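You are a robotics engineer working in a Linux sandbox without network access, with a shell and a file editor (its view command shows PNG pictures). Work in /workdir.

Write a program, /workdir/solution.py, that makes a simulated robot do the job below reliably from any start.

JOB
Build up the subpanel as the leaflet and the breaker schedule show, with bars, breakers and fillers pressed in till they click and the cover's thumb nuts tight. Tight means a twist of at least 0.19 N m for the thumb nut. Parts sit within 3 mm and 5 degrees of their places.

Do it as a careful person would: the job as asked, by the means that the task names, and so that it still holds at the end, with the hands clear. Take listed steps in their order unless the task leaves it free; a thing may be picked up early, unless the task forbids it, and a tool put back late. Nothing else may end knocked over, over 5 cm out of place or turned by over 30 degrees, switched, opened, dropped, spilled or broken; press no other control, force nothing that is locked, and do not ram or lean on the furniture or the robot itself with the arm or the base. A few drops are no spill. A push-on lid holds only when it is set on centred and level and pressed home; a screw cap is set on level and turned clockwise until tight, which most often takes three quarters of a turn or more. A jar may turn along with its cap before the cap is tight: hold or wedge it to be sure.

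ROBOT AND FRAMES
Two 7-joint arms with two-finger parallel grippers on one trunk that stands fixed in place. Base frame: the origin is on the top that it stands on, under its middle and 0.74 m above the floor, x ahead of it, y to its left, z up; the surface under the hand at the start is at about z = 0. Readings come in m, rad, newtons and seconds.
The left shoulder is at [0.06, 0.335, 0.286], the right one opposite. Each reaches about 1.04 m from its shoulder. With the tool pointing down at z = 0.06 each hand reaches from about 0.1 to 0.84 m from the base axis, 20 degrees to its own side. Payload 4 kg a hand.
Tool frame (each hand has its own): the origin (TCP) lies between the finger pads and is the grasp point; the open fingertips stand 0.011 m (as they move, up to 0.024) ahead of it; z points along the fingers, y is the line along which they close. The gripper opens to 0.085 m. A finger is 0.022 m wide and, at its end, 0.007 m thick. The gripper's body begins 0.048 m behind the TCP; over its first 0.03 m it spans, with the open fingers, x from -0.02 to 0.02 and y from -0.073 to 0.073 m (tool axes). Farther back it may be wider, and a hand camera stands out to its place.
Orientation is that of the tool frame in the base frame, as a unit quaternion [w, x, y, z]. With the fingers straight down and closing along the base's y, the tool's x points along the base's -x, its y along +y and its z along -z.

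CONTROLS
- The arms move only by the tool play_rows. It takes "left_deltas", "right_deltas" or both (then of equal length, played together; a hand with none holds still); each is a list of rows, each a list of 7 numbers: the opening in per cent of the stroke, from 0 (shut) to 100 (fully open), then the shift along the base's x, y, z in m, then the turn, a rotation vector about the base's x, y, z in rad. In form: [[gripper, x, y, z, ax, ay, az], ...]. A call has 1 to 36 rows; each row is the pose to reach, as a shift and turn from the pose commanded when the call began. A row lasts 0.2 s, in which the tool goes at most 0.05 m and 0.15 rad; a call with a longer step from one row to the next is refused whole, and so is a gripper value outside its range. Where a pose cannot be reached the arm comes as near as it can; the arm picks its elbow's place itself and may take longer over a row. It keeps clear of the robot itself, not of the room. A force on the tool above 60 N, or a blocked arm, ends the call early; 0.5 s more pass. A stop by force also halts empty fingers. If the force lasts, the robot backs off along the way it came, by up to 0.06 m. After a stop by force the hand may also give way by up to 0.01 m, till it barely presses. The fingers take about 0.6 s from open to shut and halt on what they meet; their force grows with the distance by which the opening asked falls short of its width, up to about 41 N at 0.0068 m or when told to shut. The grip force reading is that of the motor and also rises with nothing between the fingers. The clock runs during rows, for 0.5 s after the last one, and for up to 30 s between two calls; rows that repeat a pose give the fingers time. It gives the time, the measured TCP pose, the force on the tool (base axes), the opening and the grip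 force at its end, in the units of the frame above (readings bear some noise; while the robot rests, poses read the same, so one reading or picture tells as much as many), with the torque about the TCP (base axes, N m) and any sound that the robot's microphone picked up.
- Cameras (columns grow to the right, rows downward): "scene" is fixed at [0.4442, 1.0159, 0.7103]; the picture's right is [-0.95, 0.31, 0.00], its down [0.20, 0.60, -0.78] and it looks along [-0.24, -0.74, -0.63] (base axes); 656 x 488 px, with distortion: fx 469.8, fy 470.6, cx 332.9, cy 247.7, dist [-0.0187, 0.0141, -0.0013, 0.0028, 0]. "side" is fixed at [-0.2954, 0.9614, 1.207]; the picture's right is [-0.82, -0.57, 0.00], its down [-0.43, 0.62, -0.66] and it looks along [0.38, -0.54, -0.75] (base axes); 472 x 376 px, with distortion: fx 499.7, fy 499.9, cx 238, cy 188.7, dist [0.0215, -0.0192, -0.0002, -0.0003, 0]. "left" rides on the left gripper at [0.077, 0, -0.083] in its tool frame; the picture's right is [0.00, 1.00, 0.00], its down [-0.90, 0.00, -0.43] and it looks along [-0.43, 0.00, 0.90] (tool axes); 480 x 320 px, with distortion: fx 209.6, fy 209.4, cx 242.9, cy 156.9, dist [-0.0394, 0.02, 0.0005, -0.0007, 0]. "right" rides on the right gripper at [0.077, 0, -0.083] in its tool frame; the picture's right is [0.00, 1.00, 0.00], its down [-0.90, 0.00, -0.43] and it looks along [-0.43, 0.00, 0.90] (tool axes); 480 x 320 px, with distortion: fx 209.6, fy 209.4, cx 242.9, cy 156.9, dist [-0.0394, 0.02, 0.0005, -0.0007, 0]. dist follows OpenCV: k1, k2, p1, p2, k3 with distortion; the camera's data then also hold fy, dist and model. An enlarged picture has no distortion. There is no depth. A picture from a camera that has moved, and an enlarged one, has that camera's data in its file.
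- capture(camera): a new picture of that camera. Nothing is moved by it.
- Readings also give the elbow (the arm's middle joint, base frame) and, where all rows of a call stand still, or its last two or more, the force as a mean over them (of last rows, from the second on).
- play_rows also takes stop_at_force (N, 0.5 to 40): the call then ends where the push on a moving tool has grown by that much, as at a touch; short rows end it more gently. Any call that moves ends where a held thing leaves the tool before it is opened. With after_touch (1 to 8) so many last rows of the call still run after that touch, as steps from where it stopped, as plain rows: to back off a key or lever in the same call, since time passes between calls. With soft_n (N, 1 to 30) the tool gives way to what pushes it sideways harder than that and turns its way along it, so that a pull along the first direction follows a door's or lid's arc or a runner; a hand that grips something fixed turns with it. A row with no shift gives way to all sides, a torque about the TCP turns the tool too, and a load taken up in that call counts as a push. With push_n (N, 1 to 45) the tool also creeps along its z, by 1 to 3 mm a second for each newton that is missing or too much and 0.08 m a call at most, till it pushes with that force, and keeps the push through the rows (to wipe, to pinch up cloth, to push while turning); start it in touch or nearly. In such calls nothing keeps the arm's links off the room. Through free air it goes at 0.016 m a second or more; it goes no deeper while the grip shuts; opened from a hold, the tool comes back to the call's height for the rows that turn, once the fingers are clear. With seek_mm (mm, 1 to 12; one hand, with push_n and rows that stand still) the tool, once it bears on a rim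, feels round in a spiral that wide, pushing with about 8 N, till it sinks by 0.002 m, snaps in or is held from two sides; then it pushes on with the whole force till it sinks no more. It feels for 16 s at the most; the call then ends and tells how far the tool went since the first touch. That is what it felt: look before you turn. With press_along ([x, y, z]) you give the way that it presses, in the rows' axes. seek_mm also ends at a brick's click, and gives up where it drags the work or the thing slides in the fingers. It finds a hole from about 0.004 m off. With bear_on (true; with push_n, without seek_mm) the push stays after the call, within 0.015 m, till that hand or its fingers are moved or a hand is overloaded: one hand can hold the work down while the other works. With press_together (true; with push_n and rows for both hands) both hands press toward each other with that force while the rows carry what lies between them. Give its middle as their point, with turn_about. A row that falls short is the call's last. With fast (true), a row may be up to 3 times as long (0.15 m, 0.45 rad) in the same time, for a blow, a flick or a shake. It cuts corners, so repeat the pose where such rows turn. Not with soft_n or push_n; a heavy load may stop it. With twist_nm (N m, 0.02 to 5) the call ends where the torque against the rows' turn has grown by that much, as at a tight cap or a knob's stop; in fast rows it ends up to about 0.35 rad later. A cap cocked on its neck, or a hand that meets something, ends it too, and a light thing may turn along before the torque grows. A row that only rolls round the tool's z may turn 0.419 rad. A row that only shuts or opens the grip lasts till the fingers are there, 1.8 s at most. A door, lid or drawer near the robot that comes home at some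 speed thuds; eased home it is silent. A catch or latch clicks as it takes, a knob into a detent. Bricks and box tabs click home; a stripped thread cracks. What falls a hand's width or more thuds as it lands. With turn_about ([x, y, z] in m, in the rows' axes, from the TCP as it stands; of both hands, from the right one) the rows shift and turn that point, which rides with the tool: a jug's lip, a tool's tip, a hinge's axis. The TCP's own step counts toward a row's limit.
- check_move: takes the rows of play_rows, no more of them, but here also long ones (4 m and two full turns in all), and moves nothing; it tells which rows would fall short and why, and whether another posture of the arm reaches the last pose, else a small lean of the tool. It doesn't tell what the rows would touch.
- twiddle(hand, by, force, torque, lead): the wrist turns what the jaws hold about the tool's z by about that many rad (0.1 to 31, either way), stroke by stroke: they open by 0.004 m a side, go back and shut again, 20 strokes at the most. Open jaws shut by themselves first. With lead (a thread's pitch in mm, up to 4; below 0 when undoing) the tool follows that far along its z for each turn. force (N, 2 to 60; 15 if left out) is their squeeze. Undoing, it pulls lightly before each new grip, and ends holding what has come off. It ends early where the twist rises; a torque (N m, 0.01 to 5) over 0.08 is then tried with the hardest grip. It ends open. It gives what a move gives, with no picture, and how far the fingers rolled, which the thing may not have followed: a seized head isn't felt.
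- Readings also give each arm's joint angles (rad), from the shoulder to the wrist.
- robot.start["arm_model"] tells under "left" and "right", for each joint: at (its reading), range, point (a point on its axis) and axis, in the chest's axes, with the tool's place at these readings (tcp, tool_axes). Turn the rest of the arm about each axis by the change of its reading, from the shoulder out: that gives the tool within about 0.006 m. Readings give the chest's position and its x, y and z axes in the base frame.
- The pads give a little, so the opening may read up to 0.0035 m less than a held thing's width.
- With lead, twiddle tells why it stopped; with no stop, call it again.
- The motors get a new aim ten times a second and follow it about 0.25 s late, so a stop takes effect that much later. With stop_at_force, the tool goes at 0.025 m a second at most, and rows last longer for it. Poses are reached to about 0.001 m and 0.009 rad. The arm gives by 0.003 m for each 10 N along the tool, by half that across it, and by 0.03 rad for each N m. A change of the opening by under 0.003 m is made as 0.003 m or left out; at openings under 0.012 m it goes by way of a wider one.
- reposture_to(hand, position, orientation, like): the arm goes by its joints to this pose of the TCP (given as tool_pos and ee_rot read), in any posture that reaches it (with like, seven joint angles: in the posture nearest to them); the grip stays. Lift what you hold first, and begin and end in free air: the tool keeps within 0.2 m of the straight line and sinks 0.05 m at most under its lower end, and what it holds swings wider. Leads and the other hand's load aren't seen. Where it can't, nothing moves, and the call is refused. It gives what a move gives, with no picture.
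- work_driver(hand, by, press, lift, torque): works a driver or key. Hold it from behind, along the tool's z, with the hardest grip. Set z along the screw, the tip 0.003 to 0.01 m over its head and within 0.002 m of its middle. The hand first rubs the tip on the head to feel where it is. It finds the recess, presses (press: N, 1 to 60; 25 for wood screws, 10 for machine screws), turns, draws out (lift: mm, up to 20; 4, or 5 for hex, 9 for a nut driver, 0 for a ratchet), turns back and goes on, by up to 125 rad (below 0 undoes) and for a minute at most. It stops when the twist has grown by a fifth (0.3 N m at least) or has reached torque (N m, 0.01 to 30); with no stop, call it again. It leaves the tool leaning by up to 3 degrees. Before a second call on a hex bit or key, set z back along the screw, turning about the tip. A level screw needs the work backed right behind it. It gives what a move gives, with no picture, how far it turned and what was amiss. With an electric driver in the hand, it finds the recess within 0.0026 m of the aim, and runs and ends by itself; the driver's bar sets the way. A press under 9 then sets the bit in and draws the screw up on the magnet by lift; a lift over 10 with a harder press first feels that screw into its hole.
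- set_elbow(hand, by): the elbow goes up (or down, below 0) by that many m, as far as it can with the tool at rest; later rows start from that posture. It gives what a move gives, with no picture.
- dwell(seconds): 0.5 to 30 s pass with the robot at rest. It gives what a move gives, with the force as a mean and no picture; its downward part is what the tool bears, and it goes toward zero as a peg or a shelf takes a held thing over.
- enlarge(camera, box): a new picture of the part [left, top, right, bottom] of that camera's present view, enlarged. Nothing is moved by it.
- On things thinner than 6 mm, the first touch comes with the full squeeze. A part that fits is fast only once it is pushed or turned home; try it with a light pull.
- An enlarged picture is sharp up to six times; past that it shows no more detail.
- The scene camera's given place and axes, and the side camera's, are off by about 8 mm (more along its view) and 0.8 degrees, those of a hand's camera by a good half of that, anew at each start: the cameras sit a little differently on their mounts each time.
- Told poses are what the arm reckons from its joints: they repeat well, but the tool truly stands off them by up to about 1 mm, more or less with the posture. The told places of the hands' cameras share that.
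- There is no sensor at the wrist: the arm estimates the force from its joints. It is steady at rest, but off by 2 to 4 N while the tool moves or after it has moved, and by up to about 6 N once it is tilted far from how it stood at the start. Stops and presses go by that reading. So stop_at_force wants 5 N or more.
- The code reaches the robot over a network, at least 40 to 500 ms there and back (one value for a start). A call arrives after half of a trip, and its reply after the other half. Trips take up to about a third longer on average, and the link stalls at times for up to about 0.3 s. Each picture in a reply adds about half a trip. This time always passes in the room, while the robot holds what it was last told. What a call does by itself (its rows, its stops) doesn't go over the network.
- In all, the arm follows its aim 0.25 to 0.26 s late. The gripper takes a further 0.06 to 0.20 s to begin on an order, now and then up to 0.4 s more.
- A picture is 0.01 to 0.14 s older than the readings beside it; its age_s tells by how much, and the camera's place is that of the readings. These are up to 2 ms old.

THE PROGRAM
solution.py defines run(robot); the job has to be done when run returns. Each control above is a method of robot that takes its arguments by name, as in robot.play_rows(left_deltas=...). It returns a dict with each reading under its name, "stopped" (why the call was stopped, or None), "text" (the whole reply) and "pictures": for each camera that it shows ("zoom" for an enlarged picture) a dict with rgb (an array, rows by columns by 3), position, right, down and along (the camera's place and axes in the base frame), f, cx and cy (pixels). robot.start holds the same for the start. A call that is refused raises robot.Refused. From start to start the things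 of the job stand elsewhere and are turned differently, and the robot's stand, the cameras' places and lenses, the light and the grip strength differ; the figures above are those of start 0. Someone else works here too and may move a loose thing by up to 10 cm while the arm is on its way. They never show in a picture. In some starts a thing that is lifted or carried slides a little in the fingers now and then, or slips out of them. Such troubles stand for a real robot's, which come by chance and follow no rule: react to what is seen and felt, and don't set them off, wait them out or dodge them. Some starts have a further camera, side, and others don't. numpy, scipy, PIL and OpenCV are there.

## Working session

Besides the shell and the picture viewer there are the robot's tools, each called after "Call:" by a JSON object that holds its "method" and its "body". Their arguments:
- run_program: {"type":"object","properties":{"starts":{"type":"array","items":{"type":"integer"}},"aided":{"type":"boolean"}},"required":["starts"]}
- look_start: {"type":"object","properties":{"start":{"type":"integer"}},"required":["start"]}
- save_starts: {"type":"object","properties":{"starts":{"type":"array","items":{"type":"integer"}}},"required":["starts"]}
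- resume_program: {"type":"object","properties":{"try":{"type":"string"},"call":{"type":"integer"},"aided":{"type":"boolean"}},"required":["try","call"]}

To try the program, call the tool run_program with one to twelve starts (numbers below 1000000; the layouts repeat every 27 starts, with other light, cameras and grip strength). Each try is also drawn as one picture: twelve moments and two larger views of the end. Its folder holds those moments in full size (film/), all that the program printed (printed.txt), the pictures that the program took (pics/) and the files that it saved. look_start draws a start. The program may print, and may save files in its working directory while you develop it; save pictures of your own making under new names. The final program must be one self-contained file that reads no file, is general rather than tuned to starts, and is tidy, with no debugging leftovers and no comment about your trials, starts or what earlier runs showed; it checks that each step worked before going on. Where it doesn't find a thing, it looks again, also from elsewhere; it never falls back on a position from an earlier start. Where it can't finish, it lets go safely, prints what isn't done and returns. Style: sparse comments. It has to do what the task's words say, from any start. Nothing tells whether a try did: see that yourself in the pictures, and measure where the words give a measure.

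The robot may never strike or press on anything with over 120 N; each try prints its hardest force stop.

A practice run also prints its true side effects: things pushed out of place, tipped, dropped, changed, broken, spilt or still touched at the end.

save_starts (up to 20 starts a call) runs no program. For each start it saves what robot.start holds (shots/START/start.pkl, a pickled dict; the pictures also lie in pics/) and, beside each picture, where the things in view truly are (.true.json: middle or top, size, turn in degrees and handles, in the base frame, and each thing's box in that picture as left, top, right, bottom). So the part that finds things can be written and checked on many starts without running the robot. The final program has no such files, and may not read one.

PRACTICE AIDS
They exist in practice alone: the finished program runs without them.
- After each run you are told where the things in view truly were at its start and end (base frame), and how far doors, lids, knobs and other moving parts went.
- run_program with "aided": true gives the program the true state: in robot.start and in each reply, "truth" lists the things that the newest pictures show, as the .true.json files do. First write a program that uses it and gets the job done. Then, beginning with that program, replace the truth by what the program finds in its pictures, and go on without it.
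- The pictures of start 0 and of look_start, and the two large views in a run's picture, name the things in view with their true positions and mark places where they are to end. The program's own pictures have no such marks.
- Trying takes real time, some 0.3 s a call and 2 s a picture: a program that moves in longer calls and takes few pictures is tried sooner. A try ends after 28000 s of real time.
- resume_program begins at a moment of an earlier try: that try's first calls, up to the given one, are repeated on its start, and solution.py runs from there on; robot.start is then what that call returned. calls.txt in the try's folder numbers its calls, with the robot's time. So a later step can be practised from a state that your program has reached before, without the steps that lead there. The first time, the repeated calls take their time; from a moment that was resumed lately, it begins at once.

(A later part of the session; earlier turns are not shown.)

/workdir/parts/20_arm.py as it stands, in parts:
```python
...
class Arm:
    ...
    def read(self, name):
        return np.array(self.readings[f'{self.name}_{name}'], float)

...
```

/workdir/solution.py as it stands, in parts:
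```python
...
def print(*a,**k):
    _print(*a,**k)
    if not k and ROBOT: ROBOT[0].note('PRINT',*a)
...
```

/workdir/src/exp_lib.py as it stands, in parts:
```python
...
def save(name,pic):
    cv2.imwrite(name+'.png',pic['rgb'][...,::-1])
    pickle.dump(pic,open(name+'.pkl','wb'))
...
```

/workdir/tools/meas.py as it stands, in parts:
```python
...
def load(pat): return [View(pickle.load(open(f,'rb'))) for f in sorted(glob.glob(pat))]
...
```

Call:
{"method": "run_program", "body": {"starts": [216,219,222,227,230,233,234,237,238,240,241,242], "aided": false}}

```text
start 216: the program ran to its end; ended at 1996 s after 758 calls; force stops 0; side effects: none; picture: runs/040_start216/film.png
truly, at the start (base frame, m): cable entry middle [0.186, 0.512, 0.017], turned 34.0 degrees; cable entry middle [0.36, 0.561, 0.017], turned -59.0 degrees; subpanel cover middle [0.378, 0.378, 0.016], turned 174.0 degrees; double breaker middle [0.291, -0.302, 0.025], turned -112.0 degrees; single breaker middle [0.317, -0.181, 0.012], turned 3.0 degrees; single breaker middle [0.163, 0.063, 0.012], turned 106.0 degrees; single breaker middle [0.397, -0.086, 0.012], turned 85.0 degrees; single breaker middle [0.5, -0.319, 0.012], turned -124.0 degrees; double breaker middle [0.421, -0.249, 0.025], turned -90.0 degrees; single breaker middle [0.072, -0.096, 0.012], turned -169.0 degrees; single breaker middle [0.554, -0.161, 0.012], turned 35.0 degrees; neutral bar middle [0.119, 0.215, 0.007], turned 105.0 degrees; ground bar middle [0.501, -0.04, 0.007], turned 150.0 degrees; filler plate middle [0.101, -0.238, 0.012], turned 63.0 degrees; thumb nut middle [0.168, -0.025, 0.008], turned -75.0 degrees; filler plate middle [0.297, -0.087, 0.012], turned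 96.0 degrees
truly, at the end (base frame, m): cable entry middle [0.424, 0.17, 0.044], turned -90.0 degrees; cable entry middle [0.424, 0.07, 0.044], turned 90.0 degrees; subpanel cover middle [0.32, 0.121, 0.077], turned -90.0 degrees; double breaker middle [0.359, 0.171, 0.051], turned -90.0 degrees; single breaker middle [0.359, 0.133, 0.051], turned -90.0 degrees; single breaker middle [0.359, 0.107, 0.051], turned -90.0 degrees; single breaker middle [0.359, 0.082, 0.051], turned -90.0 degrees; single breaker middle [0.281, 0.057, 0.051], turned -90.0 degrees; double breaker middle [0.281, 0.12, 0.051], turned -90.0 degrees; single breaker middle [0.281, 0.082, 0.051], turned -90.0 degrees; single breaker middle [0.281, 0.158, 0.051], turned -90.0 degrees; neutral bar middle [0.32, 0.218, 0.015], turned 90.0 degrees; ground bar middle [0.32, 0.022, 0.015], turned -90.0 degrees; filler plate middle [0.281, 0.184, 0.07], turned -90.0 degrees; thumb nut middle [0.32, 0.241, 0.071], turned -161.0 degrees; filler plate middle [0.359, 0.057, 0.07], turned -90.0 degrees
Trouble with the 15 A breaker: the 15 A breaker slipped out of the fingers
Trouble with the 20 A breaker: the 20 A breaker slipped out of the fingers
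Trouble with the 20 A breaker: the 20 A breaker slipped out of the fingers
The subpanel is built up.

start 219: the program ran to its end; ended at 2072 s after 854 calls; force stops 0; side effects: none; picture: runs/040_start219/film.png
truly, at the start (base frame, m): cable entry middle [0.249, 0.039, 0.017], turned 7.0 degrees; cable entry middle [0.394, 0.007, 0.017], turned -35.0 degrees; subpanel cover middle [0.353, -0.16, 0.016], turned -180.0 degrees; double breaker middle [0.236, -0.775, 0.025], turned -171.0 degrees; single breaker middle [0.349, -0.787, 0.012], turned 5.0 degrees; single breaker middle [0.097, -0.668, 0.012], turned 136.0 degrees; single breaker middle [0.006, -0.848, 0.012], turned 171.0 degrees; single breaker middle [0.081, -0.472, 0.012], turned 87.0 degrees; double breaker middle [0.213, -0.662, 0.025], turned -54.0 degrees; single breaker middle [0.44, -0.548, 0.012], turned 122.0 degrees; single breaker middle [0.446, -0.325, 0.012], turned 5.0 degrees; neutral bar middle [0.039, -0.138, 0.007], turned 11.0 degrees; ground bar middle [0.353, -0.641, 0.007], turned 105.0 degrees; filler plate middle [0.452, -0.849, 0.012], turned 71.0 degrees; thumb nut middle [0.038, -0.769, 0.008], turned -37.0 degrees; filler plate middle [0.272, -0.867, 0.012], turned -118.0 degrees
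truly, at the end (base frame, m): cable entry middle [0.373, -0.48, 0.044], turned -90.0 degrees; cable entry middle [0.374, -0.38, 0.044], turned 90.0 degrees; subpanel cover middle [0.27, -0.431, 0.077], turned 90.0 degrees; double breaker middle [0.309, -0.379, 0.051], turned -90.0 degrees; single breaker middle [0.231, -0.468, 0.051], turned -90.0 degrees; single breaker middle [0.231, -0.494, 0.051], turned -90.0 degrees; single breaker middle [0.309, -0.468, 0.051], turned -90.0 degrees; single breaker middle [0.309, -0.443, 0.051], turned -90.0 degrees; double breaker middle [0.231, -0.43, 0.051], turned -90.0 degrees; single breaker middle [0.309, -0.417, 0.051], turned -90.0 degrees; single breaker middle [0.231, -0.392, 0.051], turned 90.0 degrees; neutral bar middle [0.27, -0.332, 0.015], turned -90.0 degrees; ground bar middle [0.27, -0.528, 0.015], turned -90.0 degrees; filler plate middle [0.231, -0.367, 0.07], turned 90.0 degrees; thumb nut middle [0.27, -0.551, 0.071], turned 112.0 degrees; filler plate middle [0.309, -0.494, 0.07], turned 90.0 degrees
Trouble with the neutral bar: the neutral bar slipped out of the fingers
Trouble with the 20 A breaker: the 20 A breaker slipped out of the fingers
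Trouble with the 20 A breaker: the fingers missed the 20 A breaker
Trouble with the cover: the cover slipped out of the fingers
Trouble with the thumb nut: the thumb nut slipped out of the fingers
The subpanel is built up.

start 222: the program ran to its end; ended at 2178 s after 883 calls; force stops 0; side effects: none; picture: runs/040_start222/film.png
truly, at the start (base frame, m): cable entry middle [0.111, -0.122, 0.017], turned 167.0 degrees; cable entry middle [0.185, -0.337, 0.017], turned 55.0 degrees; subpanel cover middle [0.377, -0.218, 0.016], turned 179.0 degrees; double breaker middle [0.499, -0.482, 0.025], turned -152.0 degrees; single breaker middle [0.51, -0.938, 0.012], turned 0.0 degrees; single breaker middle [0.313, -0.77, 0.012], turned -124.0 degrees; single breaker middle [0.106, -0.691, 0.012], turned 162.0 degrees; single breaker middle [0.198, -0.594, 0.036], turned -5.0 degrees; double breaker middle [0.363, -0.969, 0.025], turned 165.0 degrees; single breaker middle [0.266, -0.969, 0.012], turned 176.0 degrees; single breaker middle [0.592, -0.796, 0.012], turned 178.0 degrees; neutral bar middle [0.088, -0.213, 0.007], turned 134.0 degrees; ground bar middle [0.276, -0.708, 0.007], turned 110.0 degrees; filler plate middle [0.139, -0.909, 0.012], turned 63.0 degrees; thumb nut middle [0.134, -0.586, 0.008], turned -137.0 degrees; filler plate middle [0.233, -0.854, 0.012], turned -97.0 degrees
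truly, at the end (base frame, m): cable entry middle [0.424, -0.53, 0.044], turned -90.0 degrees; cable entry middle [0.424, -0.43, 0.044], turned -90.0 degrees; subpanel cover middle [0.32, -0.48, 0.077], turned -90.0 degrees; double breaker middle [0.359, -0.429, 0.051], turned -90.0 degrees; single breaker middle [0.359, -0.467, 0.051], turned -90.0 degrees; single breaker middle [0.281, -0.442, 0.051], turned -90.0 degrees; single breaker middle [0.359, -0.518, 0.051], turned -90.0 degrees; single breaker middle [0.359, -0.493, 0.051], turned 90.0 degrees; double breaker middle [0.281, -0.48, 0.051], turned 90.0 degrees; single breaker middle [0.281, -0.518, 0.051], turned -90.0 degrees; single breaker middle [0.281, -0.544, 0.051], turned -90.0 degrees; ground bar middle [0.32, -0.578, 0.015], turned -90.0 degrees; filler plate middle [0.281, -0.416, 0.07], turned -90.0 degrees; thumb nut middle [0.32, -0.359, 0.071], turned 38.0 degrees; filler plate middle [0.359, -0.543, 0.07], turned 90.0 degrees; thumb nut middle [0.32, -0.601, 0.071], turned -112.0 degrees
Trouble with the ground bar: the ground bar slipped out of the fingers
Trouble with the 15 A breaker: the 15 A breaker slipped out of the fingers
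Trouble with the 20 A breaker: the 20 A breaker is not where it was
Trouble with the 30 A breaker: the 30 A breaker slipped out of the fingers
The subpanel is built up.

start 227: the program ran to its end; ended at 2055 s after 884 calls; force stops 0; side effects: none; picture: runs/040_start227/film.png
truly, at the start (base frame, m): cable entry middle [0.046, -0.109, 0.017], turned -65.0 degrees; cable entry middle [0.3, -0.085, 0.017], turned -126.0 degrees; subpanel cover middle [0.353, -0.26, 0.016], turned -180.0 degrees; double breaker middle [0.444, -0.577, 0.025], turned 137.0 degrees; single breaker middle [0.257, -0.721, 0.012], turned -87.0 degrees; single breaker middle [0.094, -0.805, 0.012], turned 21.0 degrees; single breaker middle [0.058, -0.638, 0.012], turned -117.0 degrees; single breaker middle [0.241, -0.829, 0.012], turned -91.0 degrees; double breaker middle [0.433, -0.704, 0.025], turned -32.0 degrees; single breaker middle [0.314, -0.993, 0.012], turned -51.0 degrees; single breaker middle [0.451, -0.445, 0.012], turned -143.0 degrees; neutral bar middle [0.083, -0.443, 0.007], turned 65.0 degrees; ground bar middle [0.13, -0.993, 0.007], turned 45.0 degrees; filler plate middle [0.478, -0.861, 0.012], turned 13.0 degrees; thumb nut middle [0.358, -0.859, 0.008], turned -92.0 degrees; filler plate middle [0.34, -0.774, 0.012], turned -180.0 degrees
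truly, at the end (base frame, m): cable entry middle [0.374, -0.58, 0.044], turned 90.0 degrees; cable entry middle [0.374, -0.48, 0.044], turned 90.0 degrees; subpanel cover middle [0.27, -0.53, 0.077], turned -90.0 degrees; double breaker middle [0.309, -0.479, 0.051], turned -90.0 degrees; single breaker middle [0.309, -0.517, 0.051], turned -90.0 degrees; single breaker middle [0.231, -0.594, 0.051], turned 90.0 degrees; single breaker middle [0.309, -0.568, 0.051], turned -90.0 degrees; single breaker middle [0.309, -0.543, 0.051], turned -90.0 degrees; double breaker middle [0.231, -0.53, 0.051], turned -90.0 degrees; single breaker middle [0.231, -0.568, 0.051], turned 90.0 degrees; single breaker middle [0.231, -0.492, 0.051], turned -90.0 degrees; neutral bar middle [0.27, -0.432, 0.015], turned 90.0 degrees; ground bar middle [0.27, -0.628, 0.015], turned -90.0 degrees; filler plate middle [0.231, -0.467, 0.07], turned 90.0 degrees; thumb nut middle [0.27, -0.409, 0.071], turned -14.0 degrees; filler plate middle [0.31, -0.593, 0.07], turned 90.0 degrees
Trouble with the thumb nut: the thumb nut slipped out of the fingers
The subpanel is built up.

start 230: the program ran to its end; ended at 1906 s after 714 calls; force stops 0; side effects: none; picture: runs/040_start230/film.png
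truly, at the start (base frame, m): cable entry middle [0.402, 0.528, 0.017], turned -32.0 degrees; cable entry middle [0.261, 0.536, 0.017], turned -6.0 degrees; subpanel cover middle [0.384, 0.374, 0.016], turned -179.0 degrees; double breaker middle [0.519, -0.172, 0.025], turned 116.0 degrees; single breaker middle [0.119, 0.102, 0.012], turned 124.0 degrees; single breaker middle [0.509, -0.004, 0.012], turned -164.0 degrees; single breaker middle [0.296, -0.101, 0.012], turned 64.0 degrees; single breaker middle [0.246, -0.287, 0.012], turned 162.0 degrees; double breaker middle [0.35, -0.351, 0.025], turned -120.0 degrees; single breaker middle [0.379, -0.247, 0.012], turned -33.0 degrees; single breaker middle [0.475, 0.169, 0.012], turned 149.0 degrees; neutral bar middle [0.185, 0.452, 0.007], turned 28.0 degrees; ground bar middle [0.128, -0.179, 0.007], turned -159.0 degrees; filler plate middle [0.394, -0.064, 0.012], turned -154.0 degrees; thumb nut middle [0.197, -0.064, 0.008], turned -93.0 degrees; filler plate middle [0.484, -0.326, 0.012], turned -70.0 degrees
truly, at the end (base frame, m): cable entry middle [0.424, 0.17, 0.044], turned 90.0 degrees; cable entry middle [0.424, 0.07, 0.044], turned -90.0 degrees; subpanel cover middle [0.32, 0.121, 0.077], turned 90.0 degrees; double breaker middle [0.359, 0.171, 0.051], turned -90.0 degrees; single breaker middle [0.359, 0.133, 0.051], turned -90.0 degrees; single breaker middle [0.281, 0.158, 0.051], turned -90.0 degrees; single breaker middle [0.359, 0.082, 0.051], turned -90.0 degrees; single breaker middle [0.281, 0.057, 0.051], turned -90.0 degrees; double breaker middle [0.281, 0.12, 0.051], turned -90.0 degrees; single breaker middle [0.281, 0.082, 0.051], turned -90.0 degrees; single breaker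 middle [0.359, 0.107, 0.051], turned -90.0 degrees; neutral bar middle [0.32, 0.218, 0.015], turned 90.0 degrees; ground bar middle [0.32, 0.022, 0.015], turned -90.0 degrees; filler plate middle [0.359, 0.057, 0.07], turned 90.0 degrees; thumb nut middle [0.32, -0.001, 0.071], turned 22.0 degrees; filler plate middle [0.281, 0.185, 0.07], turned 90.0 degrees
Trouble with the thumb nut: the fingers missed the thumb nut
The subpanel is built up.

start 233: the program ran to its end; ended at 2049 s after 792 calls; force stops 0; side effects: none; picture: runs/040_start233/film.png
truly, at the start (base frame, m): cable entry middle [0.32, 0.462, 0.017], turned 149.0 degrees; cable entry middle [0.146, 0.398, 0.017], turned 103.0 degrees; subpanel cover middle [0.384, 0.294, 0.016], turned -180.0 degrees; double breaker middle [0.19, -0.04, 0.036], turned 0.0 degrees; single breaker middle [0.408, -0.16, 0.012], turned -83.0 degrees; single breaker middle [0.276, -0.202, 0.012], turned 86.0 degrees; single breaker middle [0.292, -0.37, 0.012], turned -148.0 degrees; single breaker middle [0.411, -0.283, 0.012], turned -162.0 degrees; double breaker middle [0.523, -0.327, 0.025], turned 125.0 degrees; single breaker middle [0.535, -0.446, 0.012], turned -12.0 degrees; single breaker middle [0.473, -0.061, 0.012], turned 72.0 degrees; neutral bar middle [0.175, 0.297, 0.007], turned 144.0 degrees; ground bar middle [0.16, -0.197, 0.007], turned -112.0 degrees; filler plate middle [0.177, -0.391, 0.012], turned 0.0 degrees; thumb nut middle [0.057, -0.162, 0.008], turned -32.0 degrees; filler plate middle [0.224, -0.47, 0.012], turned -51.0 degrees
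truly, at the end (base frame, m): cable entry middle [0.424, -0.03, 0.044], turned -90.0 degrees; cable entry middle [0.424, 0.07, 0.044], turned -91.0 degrees; subpanel cover middle [0.32, 0.02, 0.077], turned 90.0 degrees; double breaker middle [0.359, 0.071, 0.051], turned -90.0 degrees; single breaker middle [0.359, 0.033, 0.051], turned -90.0 degrees; single breaker middle [0.359, 0.007, 0.051], turned -90.0 degrees; single breaker middle [0.359, -0.018, 0.051], turned -90.0 degrees; single breaker middle [0.281, -0.043, 0.051], turned -90.0 degrees; double breaker middle [0.281, 0.02, 0.051], turned -90.0 degrees; single breaker middle [0.281, -0.018, 0.051], turned -90.0 degrees; single breaker middle [0.281, 0.058, 0.051], turned 90.0 degrees; neutral bar middle [0.32, 0.118, 0.015], turned -90.0 degrees; ground bar middle [0.32, -0.078, 0.015], turned -90.0 degrees; filler plate middle [0.358, -0.044, 0.07], turned 90.0 degrees; thumb nut middle [0.32, 0.141, 0.071], turned 115.0 degrees; filler plate middle [0.281, 0.083, 0.07], turned 90.0 degrees
Trouble with the 20 A breaker: the fingers missed the 20 A breaker
The subpanel is built up.

start 234: the program ran to its end; ended at 1904 s after 769 calls; force stops 0; side effects: none; picture: runs/040_start234/film.png
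truly, at the start (base frame, m): cable entry middle [0.122, -0.068, 0.017], turned 9.0 degrees; cable entry middle [0.173, -0.36, 0.017], turned 24.0 degrees; subpanel cover middle [0.368, -0.267, 0.016], turned 176.0 degrees; double breaker middle [0.494, -0.801, 0.036], turned -106.0 degrees; single breaker middle [0.116, -0.843, 0.012], turned 120.0 degrees; single breaker middle [0.172, -0.451, 0.012], turned 167.0 degrees; single breaker middle [0.348, -0.766, 0.012], turned -138.0 degrees; single breaker middle [0.126, -0.67, 0.012], turned -133.0 degrees; double breaker middle [0.445, -0.894, 0.025], turned -101.0 degrees; single breaker middle [0.391, -1.006, 0.012], turned 154.0 degrees; single breaker middle [0.475, -0.682, 0.012], turned -60.0 degrees; neutral bar middle [0.287, -0.088, 0.007], turned -17.0 degrees; ground bar middle [0.503, -0.553, 0.007], turned 25.0 degrees; filler plate middle [0.21, -0.963, 0.012], turned -122.0 degrees; thumb nut middle [0.577, -0.931, 0.008], turned -121.0 degrees; filler plate middle [0.254, -0.872, 0.012], turned -82.0 degrees
truly, at the end (base frame, m): cable entry middle [0.424, -0.58, 0.044], turned -90.0 degrees; cable entry middle [0.424, -0.48, 0.044], turned -90.0 degrees; subpanel cover middle [0.32, -0.529, 0.077], turned -90.0 degrees; double breaker middle [0.359, -0.479, 0.051], turned 90.0 degrees; single breaker middle [0.359, -0.517, 0.051], turned -90.0 degrees; single breaker middle [0.281, -0.492, 0.051], turned -90.0 degrees; single breaker middle [0.359, -0.568, 0.051], turned -90.0 degrees; single breaker middle [0.359, -0.543, 0.051], turned -90.0 degrees; double breaker middle [0.281, -0.53, 0.051], turned -90.0 degrees; single breaker middle [0.281, -0.568, 0.051], turned -90.0 degrees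; single breaker middle [0.281, -0.593, 0.051], turned -90.0 degrees; neutral bar middle [0.32, -0.432, 0.015], turned -90.0 degrees; ground bar middle [0.32, -0.628, 0.015], turned -90.0 degrees; filler plate middle [0.281, -0.466, 0.07], turned 90.0 degrees; thumb nut middle [0.32, -0.651, 0.071], turned 6.0 degrees; filler plate middle [0.358, -0.593, 0.07], turned 90.0 degrees
The subpanel is built up.

start 237: the program ran to its end; ended at 1979 s after 853 calls; force stops 0; side effects: none; picture: runs/040_start237/film.png
truly, at the start (base frame, m): cable entry middle [0.16, -0.094, 0.017], turned -87.0 degrees; cable entry middle [0.144, -0.547, 0.017], turned -136.0 degrees; subpanel cover middle [0.353, -0.26, 0.016], turned -180.0 degrees; double breaker middle [0.262, -0.86, 0.025], turned -103.0 degrees; single breaker middle [0.437, -0.583, 0.012], turned -12.0 degrees; single breaker middle [0.48, -0.857, 0.012], turned 105.0 degrees; single breaker middle [0.039, -0.718, 0.012], turned -172.0 degrees; single breaker middle [0.231, -0.731, 0.012], turned -98.0 degrees; double breaker middle [0.29, -1.004, 0.025], turned -97.0 degrees; single breaker middle [0.436, -0.969, 0.012], turned -169.0 degrees; single breaker middle [0.415, -0.443, 0.012], turned -35.0 degrees; neutral bar middle [0.114, -0.182, 0.007], turned -24.0 degrees; ground bar middle [-0.007, -0.939, 0.007], turned 91.0 degrees; filler plate middle [0.104, -1.007, 0.012], turned 40.0 degrees; thumb nut middle [0.08, -0.848, 0.008], turned -115.0 degrees; filler plate middle [0.359, -0.714, 0.012], turned -155.0 degrees
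truly, at the end (base frame, m): cable entry middle [0.374, -0.48, 0.044], turned 90.0 degrees; cable entry middle [0.374, -0.58, 0.044], turned 90.0 degrees; subpanel cover middle [0.27, -0.529, 0.077], turned -90.0 degrees; double breaker middle [0.309, -0.479, 0.051], turned 90.0 degrees; single breaker middle [0.309, -0.517, 0.051], turned -90.0 degrees; single breaker middle [0.231, -0.594, 0.051], turned 90.0 degrees; single breaker middle [0.309, -0.568, 0.051], turned 90.0 degrees; single breaker middle [0.309, -0.543, 0.051], turned -90.0 degrees; double breaker middle [0.231, -0.53, 0.051], turned 90.0 degrees; single breaker middle [0.231, -0.568, 0.051], turned 90.0 degrees; single breaker middle [0.231, -0.492, 0.051], turned -90.0 degrees; neutral bar middle [0.27, -0.432, 0.015], turned -90.0 degrees; ground bar middle [0.27, -0.628, 0.015], turned -90.0 degrees; filler plate middle [0.231, -0.466, 0.07], turned -90.0 degrees; thumb nut middle [0.27, -0.651, 0.071], turned 4.0 degrees; filler plate middle [0.309, -0.593, 0.07], turned 90.0 degrees
Trouble with the 60 A breaker: the 60 A breaker slipped out of the fingers
Trouble with the 10 A breaker: the 10 A breaker slipped out of the fingers
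Trouble: the right arm was stopped: stopped in row 1 (right hand): the held thing left the tool; the commanded pose is now the measured one
Trouble with the 10 A breaker: the 10 A breaker slipped out of the fingers
Trouble with the 30 A breaker: the 30 A breaker slipped out of the fingers
Trouble with the 15 A breaker: the 15 A breaker slipped out of the fingers
Trouble with the 20 A breaker: the 20 A breaker slipped out of the fingers
The subpanel is built up.

start 238: the program ran to its end; ended at 1952 s after 806 calls; force stops 0; side effects: none; picture: runs/040_start238/film.png
truly, at the start (base frame, m): cable entry middle [0.133, -0.098, 0.017], turned -48.0 degrees; cable entry middle [0.196, -0.337, 0.017], turned 81.0 degrees; subpanel cover middle [0.4, -0.1, 0.016], turned 177.0 degrees; double breaker middle [0.505, -0.702, 0.025], turned 81.0 degrees; single breaker middle [0.469, -0.871, 0.012], turned 177.0 degrees; single breaker middle [0.508, -0.53, 0.012], turned 17.0 degrees; single breaker middle [0.071, -0.719, 0.012], turned -6.0 degrees; single breaker middle [0.243, -0.589, 0.012], turned -91.0 degrees; double breaker middle [0.389, -0.604, 0.025], turned -85.0 degrees; single breaker middle [0.345, -0.726, 0.012], turned -64.0 degrees; single breaker middle [0.482, -0.31, 0.012], turned 16.0 degrees; neutral bar middle [0.145, -0.211, 0.007], turned -126.0 degrees; ground bar middle [0.145, -0.331, 0.007], turned 2.0 degrees; filler plate middle [0.171, -0.765, 0.012], turned -116.0 degrees; thumb nut middle [0.088, -0.443, 0.008], turned -48.0 degrees; filler plate middle [0.363, -0.843, 0.012], turned -115.0 degrees
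truly, at the end (base frame, m): cable entry middle [0.423, -0.33, 0.044], turned 90.0 degrees; cable entry middle [0.423, -0.43, 0.044], turned -90.0 degrees; subpanel cover middle [0.32, -0.38, 0.077], turned -90.0 degrees; double breaker middle [0.359, -0.329, 0.051], turned 90.0 degrees; single breaker middle [0.281, -0.418, 0.051], turned -90.0 degrees; single breaker middle [0.359, -0.393, 0.051], turned -90.0 degrees; single breaker middle [0.359, -0.418, 0.051], turned -90.0 degrees; single breaker middle [0.281, -0.444, 0.051], turned -90.0 degrees; double breaker middle [0.281, -0.38, 0.051], turned -90.0 degrees; single breaker middle [0.359, -0.367, 0.051], turned -90.0 degrees; single breaker middle [0.281, -0.342, 0.051], turned 90.0 degrees; neutral bar middle [0.32, -0.282, 0.015], turned -90.0 degrees; ground bar middle [0.32, -0.478, 0.015], turned -90.0 degrees; filler plate middle [0.359, -0.444, 0.07], turned 90.0 degrees; thumb nut middle [0.32, -0.259, 0.071], turned 138.0 degrees; filler plate middle [0.281, -0.317, 0.07], turned 90.0 degrees
Trouble with the neutral bar: the fingers missed the neutral bar
Trouble with the 60 A breaker: the 60 A breaker slipped out of the fingers
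Trouble with the thumb nut: the thumb nut slipped out of the fingers
The subpanel is built up.

start 240: the program ran to its end; ended at 1876 s after 792 calls; force stops 0; side effects: none; picture: runs/040_start240/film.png
truly, at the start (base frame, m): cable entry middle [0.031, 0.498, 0.017], turned -88.0 degrees; cable entry middle [0.049, 0.218, 0.017], turned -18.0 degrees; subpanel cover middle [0.394, 0.376, 0.016], turned 177.0 degrees; double breaker middle [0.259, -0.211, 0.025], turned -82.0 degrees; single breaker middle [0.16, -0.053, 0.012], turned -9.0 degrees; single breaker middle [0.502, 0.049, 0.012], turned 121.0 degrees; single breaker middle [0.42, -0.326, 0.012], turned -4.0 degrees; single breaker middle [0.51, -0.071, 0.012], turned -125.0 degrees; double breaker middle [0.31, -0.103, 0.025], turned -67.0 degrees; single breaker middle [0.058, -0.217, 0.012], turned -125.0 degrees; single breaker middle [0.464, 0.163, 0.036], turned -5.0 degrees; neutral bar middle [0.319, 0.561, 0.007], turned -8.0 degrees; ground bar middle [0.516, -0.261, 0.007], turned -153.0 degrees; filler plate middle [0.39, -0.11, 0.012], turned 3.0 degrees; thumb nut middle [0.183, -0.304, 0.008], turned 1.0 degrees; filler plate middle [0.464, -0.154, 0.012], turned -83.0 degrees
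truly, at the end (base frame, m): cable entry middle [0.424, 0.07, 0.044], turned 90.0 degrees; cable entry middle [0.424, 0.17, 0.044], turned -90.0 degrees; subpanel cover middle [0.319, 0.121, 0.077], turned -90.0 degrees; double breaker middle [0.359, 0.171, 0.051], turned -90.0 degrees; single breaker middle [0.359, 0.133, 0.051], turned -90.0 degrees; single breaker middle [0.281, 0.158, 0.051], turned -90.0 degrees; single breaker middle [0.359, 0.082, 0.051], turned -90.0 degrees; single breaker middle [0.281, 0.057, 0.051], turned 90.0 degrees; double breaker middle [0.281, 0.12, 0.051], turned -90.0 degrees; single breaker middle [0.281, 0.082, 0.051], turned -90.0 degrees; single breaker middle [0.359, 0.107, 0.051], turned 90.0 degrees; neutral bar middle [0.32, 0.218, 0.015], turned -90.0 degrees; ground bar middle [0.32, 0.022, 0.015], turned -90.0 degrees; filler plate middle [0.358, 0.057, 0.07], turned -90.0 degrees; thumb nut middle [0.32, 0.241, 0.071], turned 80.0 degrees; filler plate middle [0.28, 0.184, 0.07], turned 90.0 degrees
Trouble with the neutral bar: the fingers missed the neutral bar
The subpanel is built up.

start 241: the program ran to its end; ended at 1929 s after 794 calls; force stops 0; side effects: none; picture: runs/040_start241/film.png
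truly, at the start (base frame, m): cable entry middle [0.149, 0.324, 0.017], turned -70.0 degrees; cable entry middle [0.125, 0.409, 0.017], turned -173.0 degrees; subpanel cover middle [0.391, 0.416, 0.016], turned 179.0 degrees; double breaker middle [0.205, -0.038, 0.025], turned -84.0 degrees; single breaker middle [0.443, -0.27, 0.012], turned 33.0 degrees; single breaker middle [0.481, 0.189, 0.012], turned 150.0 degrees; single breaker middle [0.332, -0.049, 0.012], turned -88.0 degrees; single breaker middle [0.301, -0.189, 0.012], turned -178.0 degrees; double breaker middle [0.553, -0.32, 0.025], turned -63.0 degrees; single breaker middle [0.331, -0.35, 0.012], turned -107.0 degrees; single breaker middle [0.483, -0.075, 0.012], turned 41.0 degrees; neutral bar middle [0.06, 0.465, 0.007], turned 172.0 degrees; ground bar middle [0.131, 0.188, 0.007], turned 52.0 degrees; filler plate middle [0.382, -0.122, 0.012], turned 124.0 degrees; thumb nut middle [0.296, -0.267, 0.008], turned -53.0 degrees; filler plate middle [0.241, -0.352, 0.012], turned 132.0 degrees
truly, at the end (base frame, m): cable entry middle [0.424, 0.07, 0.044], turned 90.0 degrees; subpanel cover middle [0.32, 0.121, 0.077], turned 90.0 degrees; double breaker middle [0.359, 0.171, 0.051], turned -90.0 degrees; single breaker middle [0.281, 0.082, 0.051], turned -90.0 degrees; single breaker middle [0.359, 0.107, 0.051], turned -90.0 degrees; single breaker middle [0.359, 0.082, 0.051], turned -90.0 degrees; single breaker middle [0.281, 0.158, 0.051], turned -90.0 degrees; double breaker middle [0.281, 0.12, 0.051], turned -90.0 degrees; single breaker middle [0.359, 0.133, 0.051], turned -90.0 degrees; single breaker middle [0.281, 0.057, 0.051], turned 90.0 degrees; neutral bar middle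 [0.32, 0.218, 0.015], turned -90.0 degrees; ground bar middle [0.32, 0.022, 0.015], turned -90.0 degrees; filler plate middle [0.359, 0.057, 0.07], turned -90.0 degrees; thumb nut middle [0.32, -0.001, 0.071], turned 64.0 degrees; filler plate middle [0.281, 0.184, 0.07], turned -90.0 degrees; thumb nut middle [0.32, 0.241, 0.071], turned -146.0 degrees
Trouble with the 20 A breaker: the fingers missed the 20 A breaker
The subpanel is built up.

start 242: the program ran to its end; ended at 1921 s after 735 calls; force stops 0; side effects: none; picture: runs/040_start242/film.png
truly, at the start (base frame, m): cable entry middle [0.099, 0.205, 0.017], turned -106.0 degrees; cable entry middle [0.404, 0.554, 0.017], turned -73.0 degrees; subpanel cover middle [0.378, 0.376, 0.016], turned 0.0 degrees; double breaker middle [0.34, -0.053, 0.036], turned -90.0 degrees; single breaker middle [0.505, -0.053, 0.012], turned 129.0 degrees; single breaker middle [0.171, -0.115, 0.012], turned -1.0 degrees; single breaker middle [0.417, -0.202, 0.012], turned -26.0 degrees; single breaker middle [0.168, 0.083, 0.012], turned -157.0 degrees; double breaker middle [0.576, -0.184, 0.025], turned 121.0 degrees; single breaker middle [0.276, -0.24, 0.012], turned -30.0 degrees; single breaker middle [0.484, 0.083, 0.012], turned -37.0 degrees; neutral bar middle [0.25, 0.543, 0.007], turned 101.0 degrees; ground bar middle [0.299, -0.365, 0.007], turned -95.0 degrees; filler plate middle [0.159, -0.294, 0.012], turned 52.0 degrees; thumb nut middle [0.07, -0.169, 0.008], turned -106.0 degrees; filler plate middle [0.48, -0.328, 0.012], turned 79.0 degrees
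truly, at the end (base frame, m): cable entry middle [0.424, 0.17, 0.044], turned -90.0 degrees; cable entry middle [0.423, 0.07, 0.044], turned 90.0 degrees; subpanel cover middle [0.32, 0.12, 0.077], turned -90.0 degrees; double breaker middle [0.359, 0.171, 0.051], turned 90.0 degrees; single breaker middle [0.359, 0.133, 0.051], turned -90.0 degrees; single breaker middle [0.281, 0.056, 0.051], turned -90.0 degrees; single breaker middle [0.359, 0.082, 0.051], turned -90.0 degrees; single breaker middle [0.359, 0.107, 0.051], turned -90.0 degrees; double breaker middle [0.281, 0.12, 0.051], turned -90.0 degrees; single breaker middle [0.281, 0.082, 0.051], turned -90.0 degrees; single breaker middle [0.281, 0.158, 0.051], turned -90.0 degrees; neutral bar middle [0.32, 0.218, 0.015], turned -90.0 degrees; ground bar middle [0.32, 0.022, 0.015], turned -90.0 degrees; filler plate middle [0.358, 0.057, 0.07], turned -90.0 degrees; thumb nut middle [0.32, -0.001, 0.071], turned 2.0 degrees; filler plate middle [0.281, 0.184, 0.07], turned -91.0 degrees
The subpanel is built up.
```

```bash
cd /workdir; ls runs/040_start216 runs/040_start216/film; cp solution.py sol_dev_040.py; cp -r parts parts_b040; ls src | head -80; python3 -c "
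from PIL import Image
print(Image.open('runs/040_start216/film.png').size)
import glob
for f in sorted(glob.glob('runs/040_start216/film/*')): print(f, Image.open(f).size if f.endswith(('png','jpg')) else '')"
```

```text
runs/040_start216:
calls.txt
film
film.png
fits.pkl
log.pkl
pics
printed.txt
solution.py
start.pkl
state_0.pkl
state_1.pkl
state_10.pkl
state_11.pkl
state_12.pkl
state_13.pkl
state_14.pkl
state_15.pkl
state_16.pkl
state_2.pkl
state_3.pkl
state_4.pkl
state_5.pkl
state_6.pkl
state_7.pkl
state_8.pkl
state_9.pkl
trace.txt
views

runs/040_start216/film:
00_0s.png
01_53s.png
02_95s.png
03_186s.png
04_297s.png
05_462s.png
06_642s.png
07_934s.png
08_1094s.png
09_1349s.png
10_1614s.png
11_1996s.png
dev_head.py
e1.py
e2.py
e3.py
e4.py
e5.py
e6.py
e7.py
exp1.py
exp_lib.py
exp_post.py
fb.py
full.py
gaps.py
hm.py
kin0.py
loads.py
offline.py
old_60_work.txt
prof.py
sf.py
slips.py
sub.py
surv.py
sv.py
t1.py
t10.py
t11.py
t12.py
t13.py
t14.py
t15.py
t16.py
t17.py
t18.py
t19.py
t2.py
t20.py
t21.py
t22.py
t23.py
t24.py
t25.py
t26.py
t27.py
t28.py
t29.py
t3.py
t30.py
t31.py
t32.py
t33.py
t34.py
t35.py
t36.py
t37.py
t38.py
t39.py
t4.py
t40.py
t41.py
t42.py
t43.py
t44.py
t5.py
t6.py
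t7.py
t8.py
t9.py
topmap.py
tw.py
vw.py
(1280, 1000)
runs/040_start216/film/00_0s.png (640, 400)
runs/040_start216/film/01_53s.png (640, 400)
runs/040_start216/film/02_95s.png (640, 400)
runs/040_start216/film/03_186s.png (640, 400)
runs/040_start216/film/04_297s.png (640, 400)
runs/040_start216/film/05_462s.png (640, 400)
runs/040_start216/film/06_642s.png (640, 400)
runs/040_start216/film/07_934s.png (640, 400)
runs/040_start216/film/08_1094s.png (640, 400)
runs/040_start216/film/09_1349s.png (640, 400)
runs/040_start216/film/10_1614s.png (640, 400)
runs/040_start216/film/11_1996s.png (640, 400)
```

View /workdir/runs/040_start219/film.png

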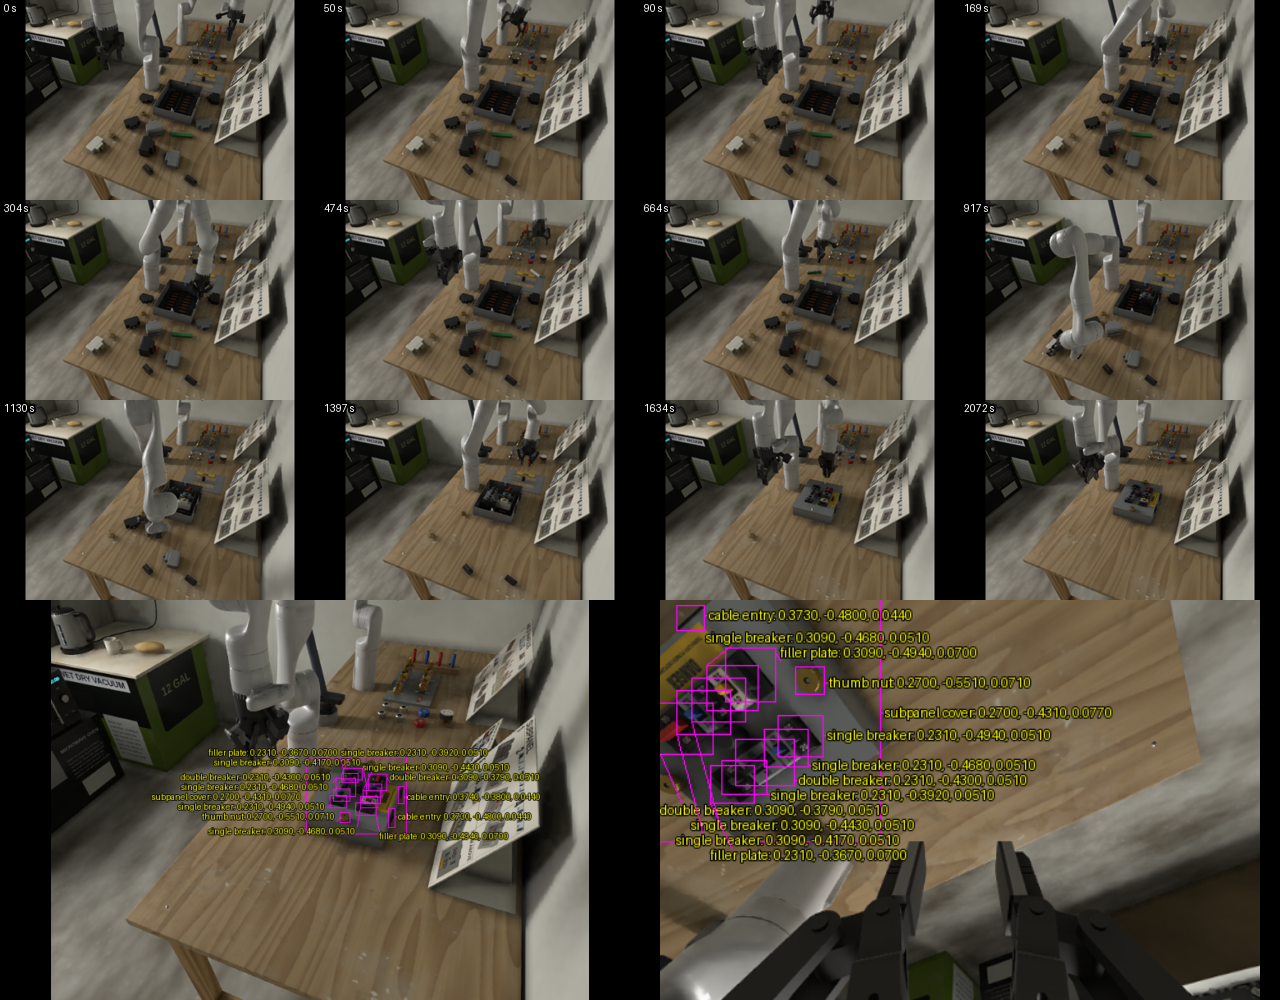

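```bash
cd /workdir; ls v | head -50; python3 - <<'EOF'
import pickle,glob,re,numpy as np
from PIL import Image, ImageDraw
ims=[]
for d in sorted(glob.glob('runs/040_start*')):
    L=open(d+'/trace.txt').read().split('\n')
    i=[k for k,l in enumerate(L) if 'STEP 16' in l][0]
    n=[int(l.split()[0]) for l in L[i:] if ' enla ' in l][0]
    im=Image.fromarray(pickle.load(open(f'{d}/views/{n}.pkl','rb'))['rgb']); im=im.resize((450,300)); ImageDraw.Draw(im).text((5,5),d[-3:],fill='yellow'); ims.append(im)
W=Image.new('RGB',(1800,900))
for k,im in enumerate(ims): W.paste(im,(k%4*450,k//4*300))
W.save('v/end040.png')
EOF
```

```text
a.png
b.png
c.png
cal0.pkl
d.png
e.png
f.png
```

View /workdir/v/end040.png

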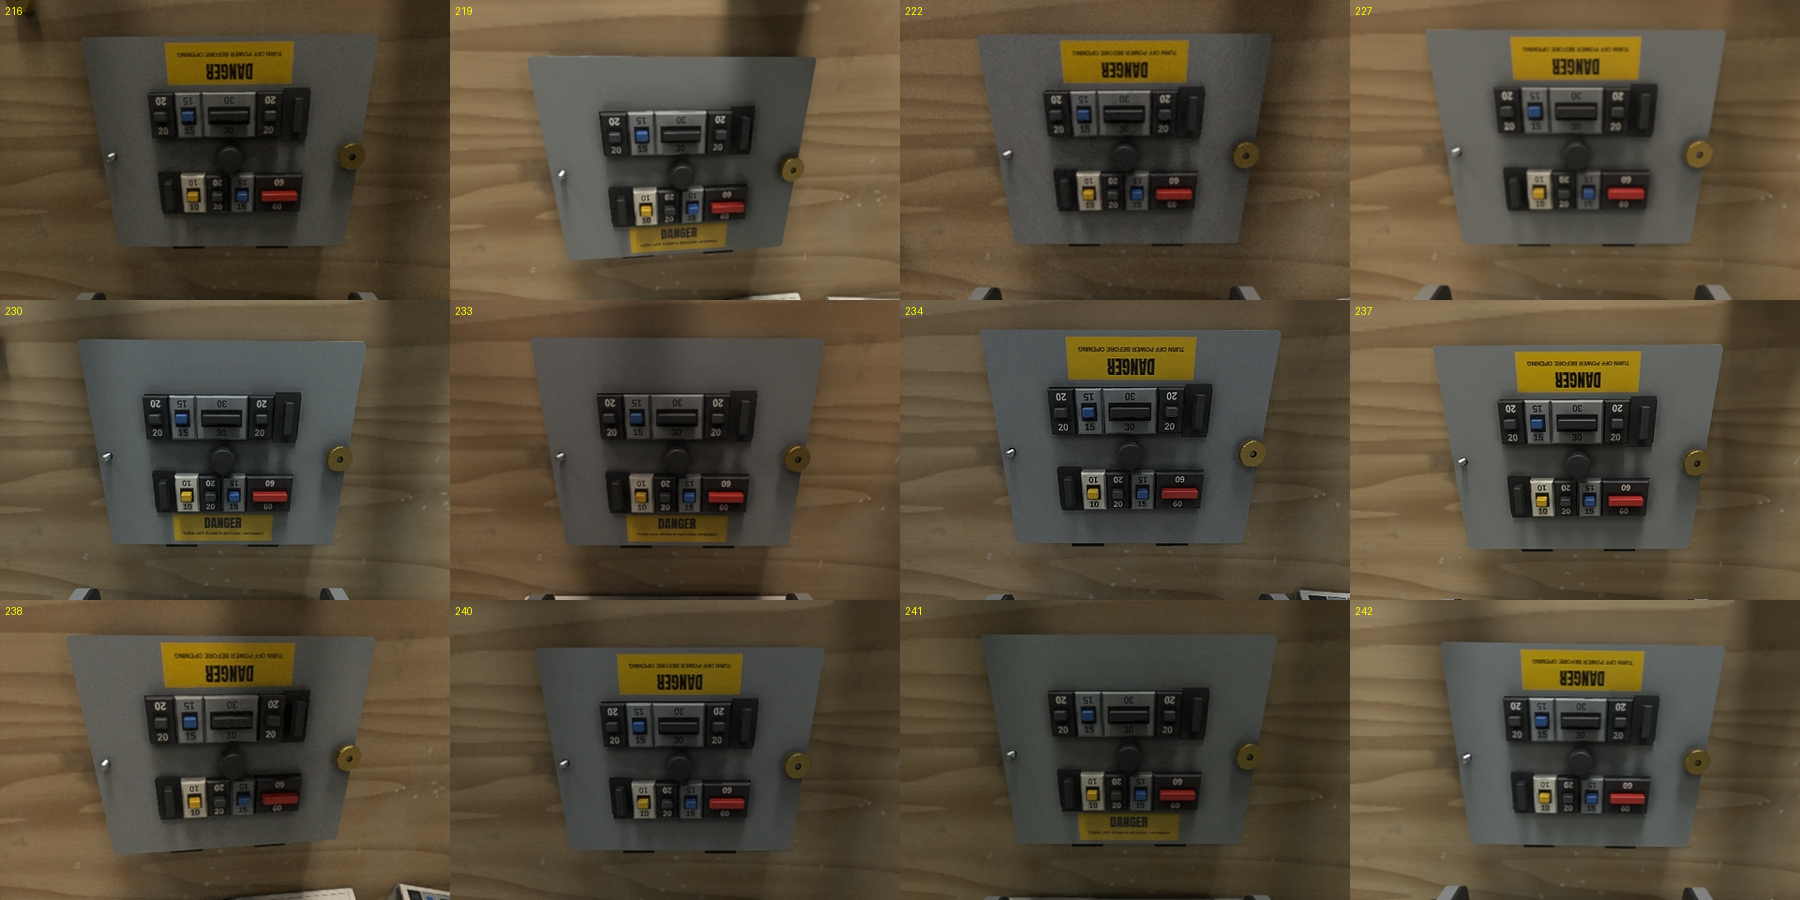

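```bash
cd /workdir; ls runs | head -30; ls runs/001*/pics | head -40; cat src/exp1.py | head -60; python3 - <<'EOF'
import pickle,glob
for d in sorted(glob.glob('runs/03[478]_start*')):
    try: L=pickle.load(open(d+'/log.pkl','rb'))
    except Exception: continue
    ys=[t['yaw'] for n,k,r in L if isinstance(r,dict) and r.get('truth') for t in (r['truth']['things'] if isinstance(r['truth'],dict) else r['truth']) if t['name']=='subpanel cover']
    print(d[-12:],ys[0],ys[-1],end=' | ')
EOF
```

```text
003_start0
004_start0
005_start0
006_start0
007_start0
008_start3
009_start0
009_start24
009_start5
010_start0
010_start1
010_start2
010_start3
010_start4
010_start5
011_start0
011_start3
012_start1
012_start10
012_start11
012_start12
012_start13
012_start2
012_start4
012_start5
012_start6
012_start7
012_start8
012_start9
013_start0
import re
def run(robot):
    c,robot=load_state(Builder,robot,'/workdir/runs/034_start143/state_16.pkl')
    L,R=c.arms; post=np.array([0.06,-0.335,0])
    def probe(arm,hd,lean,toward,cam,z,op):
        Rm=tool_axes(toward+cam,lean,toward); rs=np.linspace(0.135,0.055,33)
        arm.grip=op
        poses=[pose(Rm,post+0.15*heading(hd)+0.25*Z),pose(Rm,post+0.15*heading(hd)+z*Z)]+[pose(Rm,post+r*heading(hd)+z*Z) for r in rs]
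        t=robot.check_move(**{arm.name+'_deltas':arm.rows(poses)})['text']
        m=re.search(r'row (\d+)[^\n]{0,120}',t)
        k=int(m.group(1)) if m else 99
        sl=[round(arm.slack(P),2) for P in poses[2::10]]
        _print(arm.name[0],'hd %d lean %d toward %d cam %d z %d op %d ->'%(hd/DEG,lean/DEG,toward/DEG,cam/DEG,z*1000,op*1000),'%.1f'%(rs[k-3]*1000) if 3<=k<36 else k,sl,m.group(0)[:70] if m else '')
    hd=42*DEG
    for op in (0.0346,0.0):
      for lean,cam in ((20,0),(35,0),(45,0),(45,180),(35,90)):
        L.grip=op
        c.travel(L,pose(tool_axes(hd+cam*DEG,lean*DEG,hd),post+0.15*heading(hd)+0.25*Z)); L.set_grip(op)
        for z in (0.025,0.13,0.2): probe(L,hd,lean*DEG,hd,cam*DEG,z,op)
    op=0.0346
    for lean,tw,cam in ((35,42,0),(45,42,0),(45,42,180),(55,42,180),(45,75,0),(45,75,180),(45,10,0)):
        R.grip=op
        c.travel(R,pose(tool_axes((tw+cam)*DEG,lean*DEG,tw*DEG),post+0.15*heading(hd)+0.25*Z)); R.set_grip(op)
        for z in (0.025,0.13,0.2): probe(R,hd,lean*DEG,tw*DEG,cam*DEG,z,op)
034_start136 178.0 -90.0 | 034_start137 -180.0 90.0 | 034_start139 -93.0 90.0 | 034_start140 -180.0 -90.0 | 034_start143 94.0 -91.0 | 034_start144 -95.0 90.0 | 034_start147 87.0 -90.0 | 034_start150 93.0 -85.0 | 034_start152 -180.0 -180.0 | 034_start155 -177.0 -90.0 | 034_start158 -176.0 90.0 | 034_start161 0.0 -90.0 | 037_start162 174.0 -90.0 | 037_start165 -180.0 -90.0 | 037_start167 -180.0 90.0 | 037_start168 179.0 90.0 | 037_start170 94.0 -90.0 | 037_start171 -95.0 90.0 | 037_start173 -180.0 90.0 | 037_start176 -179.0 90.0 | 037_start177 93.0 -90.0 | 037_start179 -180.0 -180.0 | 037_start180 176.0 -90.0 | 037_start183 -180.0 -90.0 | 038_start190 178.0 90.0 | 038_start191 -180.0 90.0 | 038_start193 -93.0 -90.0 | 038_start196 178.0 -90.0 | 038_start199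 -175.0 90.0 | 038_start201 87.0 -90.0 | 038_start202 172.0 -90.0 | 038_start205 84.0 -90.0 | 038_start208 -179.0 90.0 | 038_start209 -177.0 90.0 | 038_start211 177.0 177.0 | 038_start212 -176.0 90.0 | ls: cannot access 'runs/001*/pics': No such file or directory
```

```bash
cd /workdir; ls runs/003_start0 runs/003_start0/pics | head -40; ls; ls start0/pics; grep -n "enlarge" runs/003_start0/solution.py | head; ls shots | head -3
```

```text
runs/003_start0:
a_0.pkl
a_0.png
a_1.pkl
a_1.png
a_2.pkl
a_2.png
a_3.pkl
a_3.png
a_4.pkl
a_4.png
a_full.pkl
a_full.png
b_0.pkl
b_0.png
b_full.pkl
b_full.png
calls.txt
film
film.png
pics
printed.txt
solution.py

runs/003_start0/pics:
000_left.json
000_left.png
000_right.json
000_right.png
000_scene.json
000_scene.png
000_side.json
000_side.png
002_left.json
002_left.png
003_zoom.json
003_zoom.png
004_zoom.json
004_zoom.png
005_zoom.json
__pycache__
dev.sh
g.sh
layouts.txt
mk.sh
parts
parts_b034
parts_b038
parts_b040
pics
runs
shots
sol_dev_040.py
solution.py
src
start0
tools
tr.sh
v
000_left.json
000_left.png
000_right.json
000_right.png
000_scene.json
000_scene.png
000_side.json
000_side.png
58:        r=robot.enlarge(camera='left',box=b); print(time.time()-t,r['text'],{k:(v if k!='rgb' else v.shape) for k,v in r['pictures']['zoom'].items()})
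63:    r=robot.enlarge(camera='left',box=[120,60,360,240]); save('b_0',r['pictures']['zoom'])
0
1
10
```

```bash
cd /workdir; ls pics tools | head -60; ls runs/004_start0 runs/005_start0 | head -70; python3 - <<'EOF'
from PIL import Image
ims=[Image.open(f'/workdir/runs/003_start0/a_{k}.png').convert('RGB') for k in ('full',0,1,2,3,4)]
print([i.size for i in ims])
W=Image.new('RGB',(1800,800))
for k,im in enumerate(ims): W.paste(im.resize((600,400)),(k%3*600,k//3*400))
W.save('/workdir/v/a.png')
EOF
```

```text
pics:

tools:
calib0.py
meas.py
mont.py
runs/004_start0:
c_0_0.pkl
c_0_0.png
c_0_1.pkl
c_0_1.png
c_0_2.pkl
c_0_2.png
c_0_3.pkl
c_0_3.png
c_1_0.pkl
c_1_0.png
c_1_1.pkl
c_1_1.png
c_1_2.pkl
c_1_2.png
c_1_3.pkl
c_1_3.png
calls.txt
d_0.pkl
d_0.png
d_1.pkl
d_1.png
d_2.pkl
d_2.png
d_3.pkl
d_3.png
d_full.pkl
d_full.png
e_0.pkl
e_0.png
e_1.pkl
e_1.png
e_2.pkl
e_2.png
e_3.pkl
e_3.png
e_full.pkl
e_full.png
e_m.pkl
e_m.png
f_0.pkl
f_0.png
f_1.pkl
f_1.png
f_2.pkl
f_2.png
f_3.pkl
f_3.png
f_m.pkl
f_m.png
film
film.png
g_0.pkl
g_0.png
g_1.pkl
g_1.png
g_2.pkl
g_2.png
g_3.pkl
g_3.png
g_m.pkl
g_m.png
pics
printed.txt
solution.py

runs/005_start0:
calls.txt
film
film.png
[(480, 320), (480, 320), (480, 320), (480, 320), (480, 320), (480, 320)]
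```

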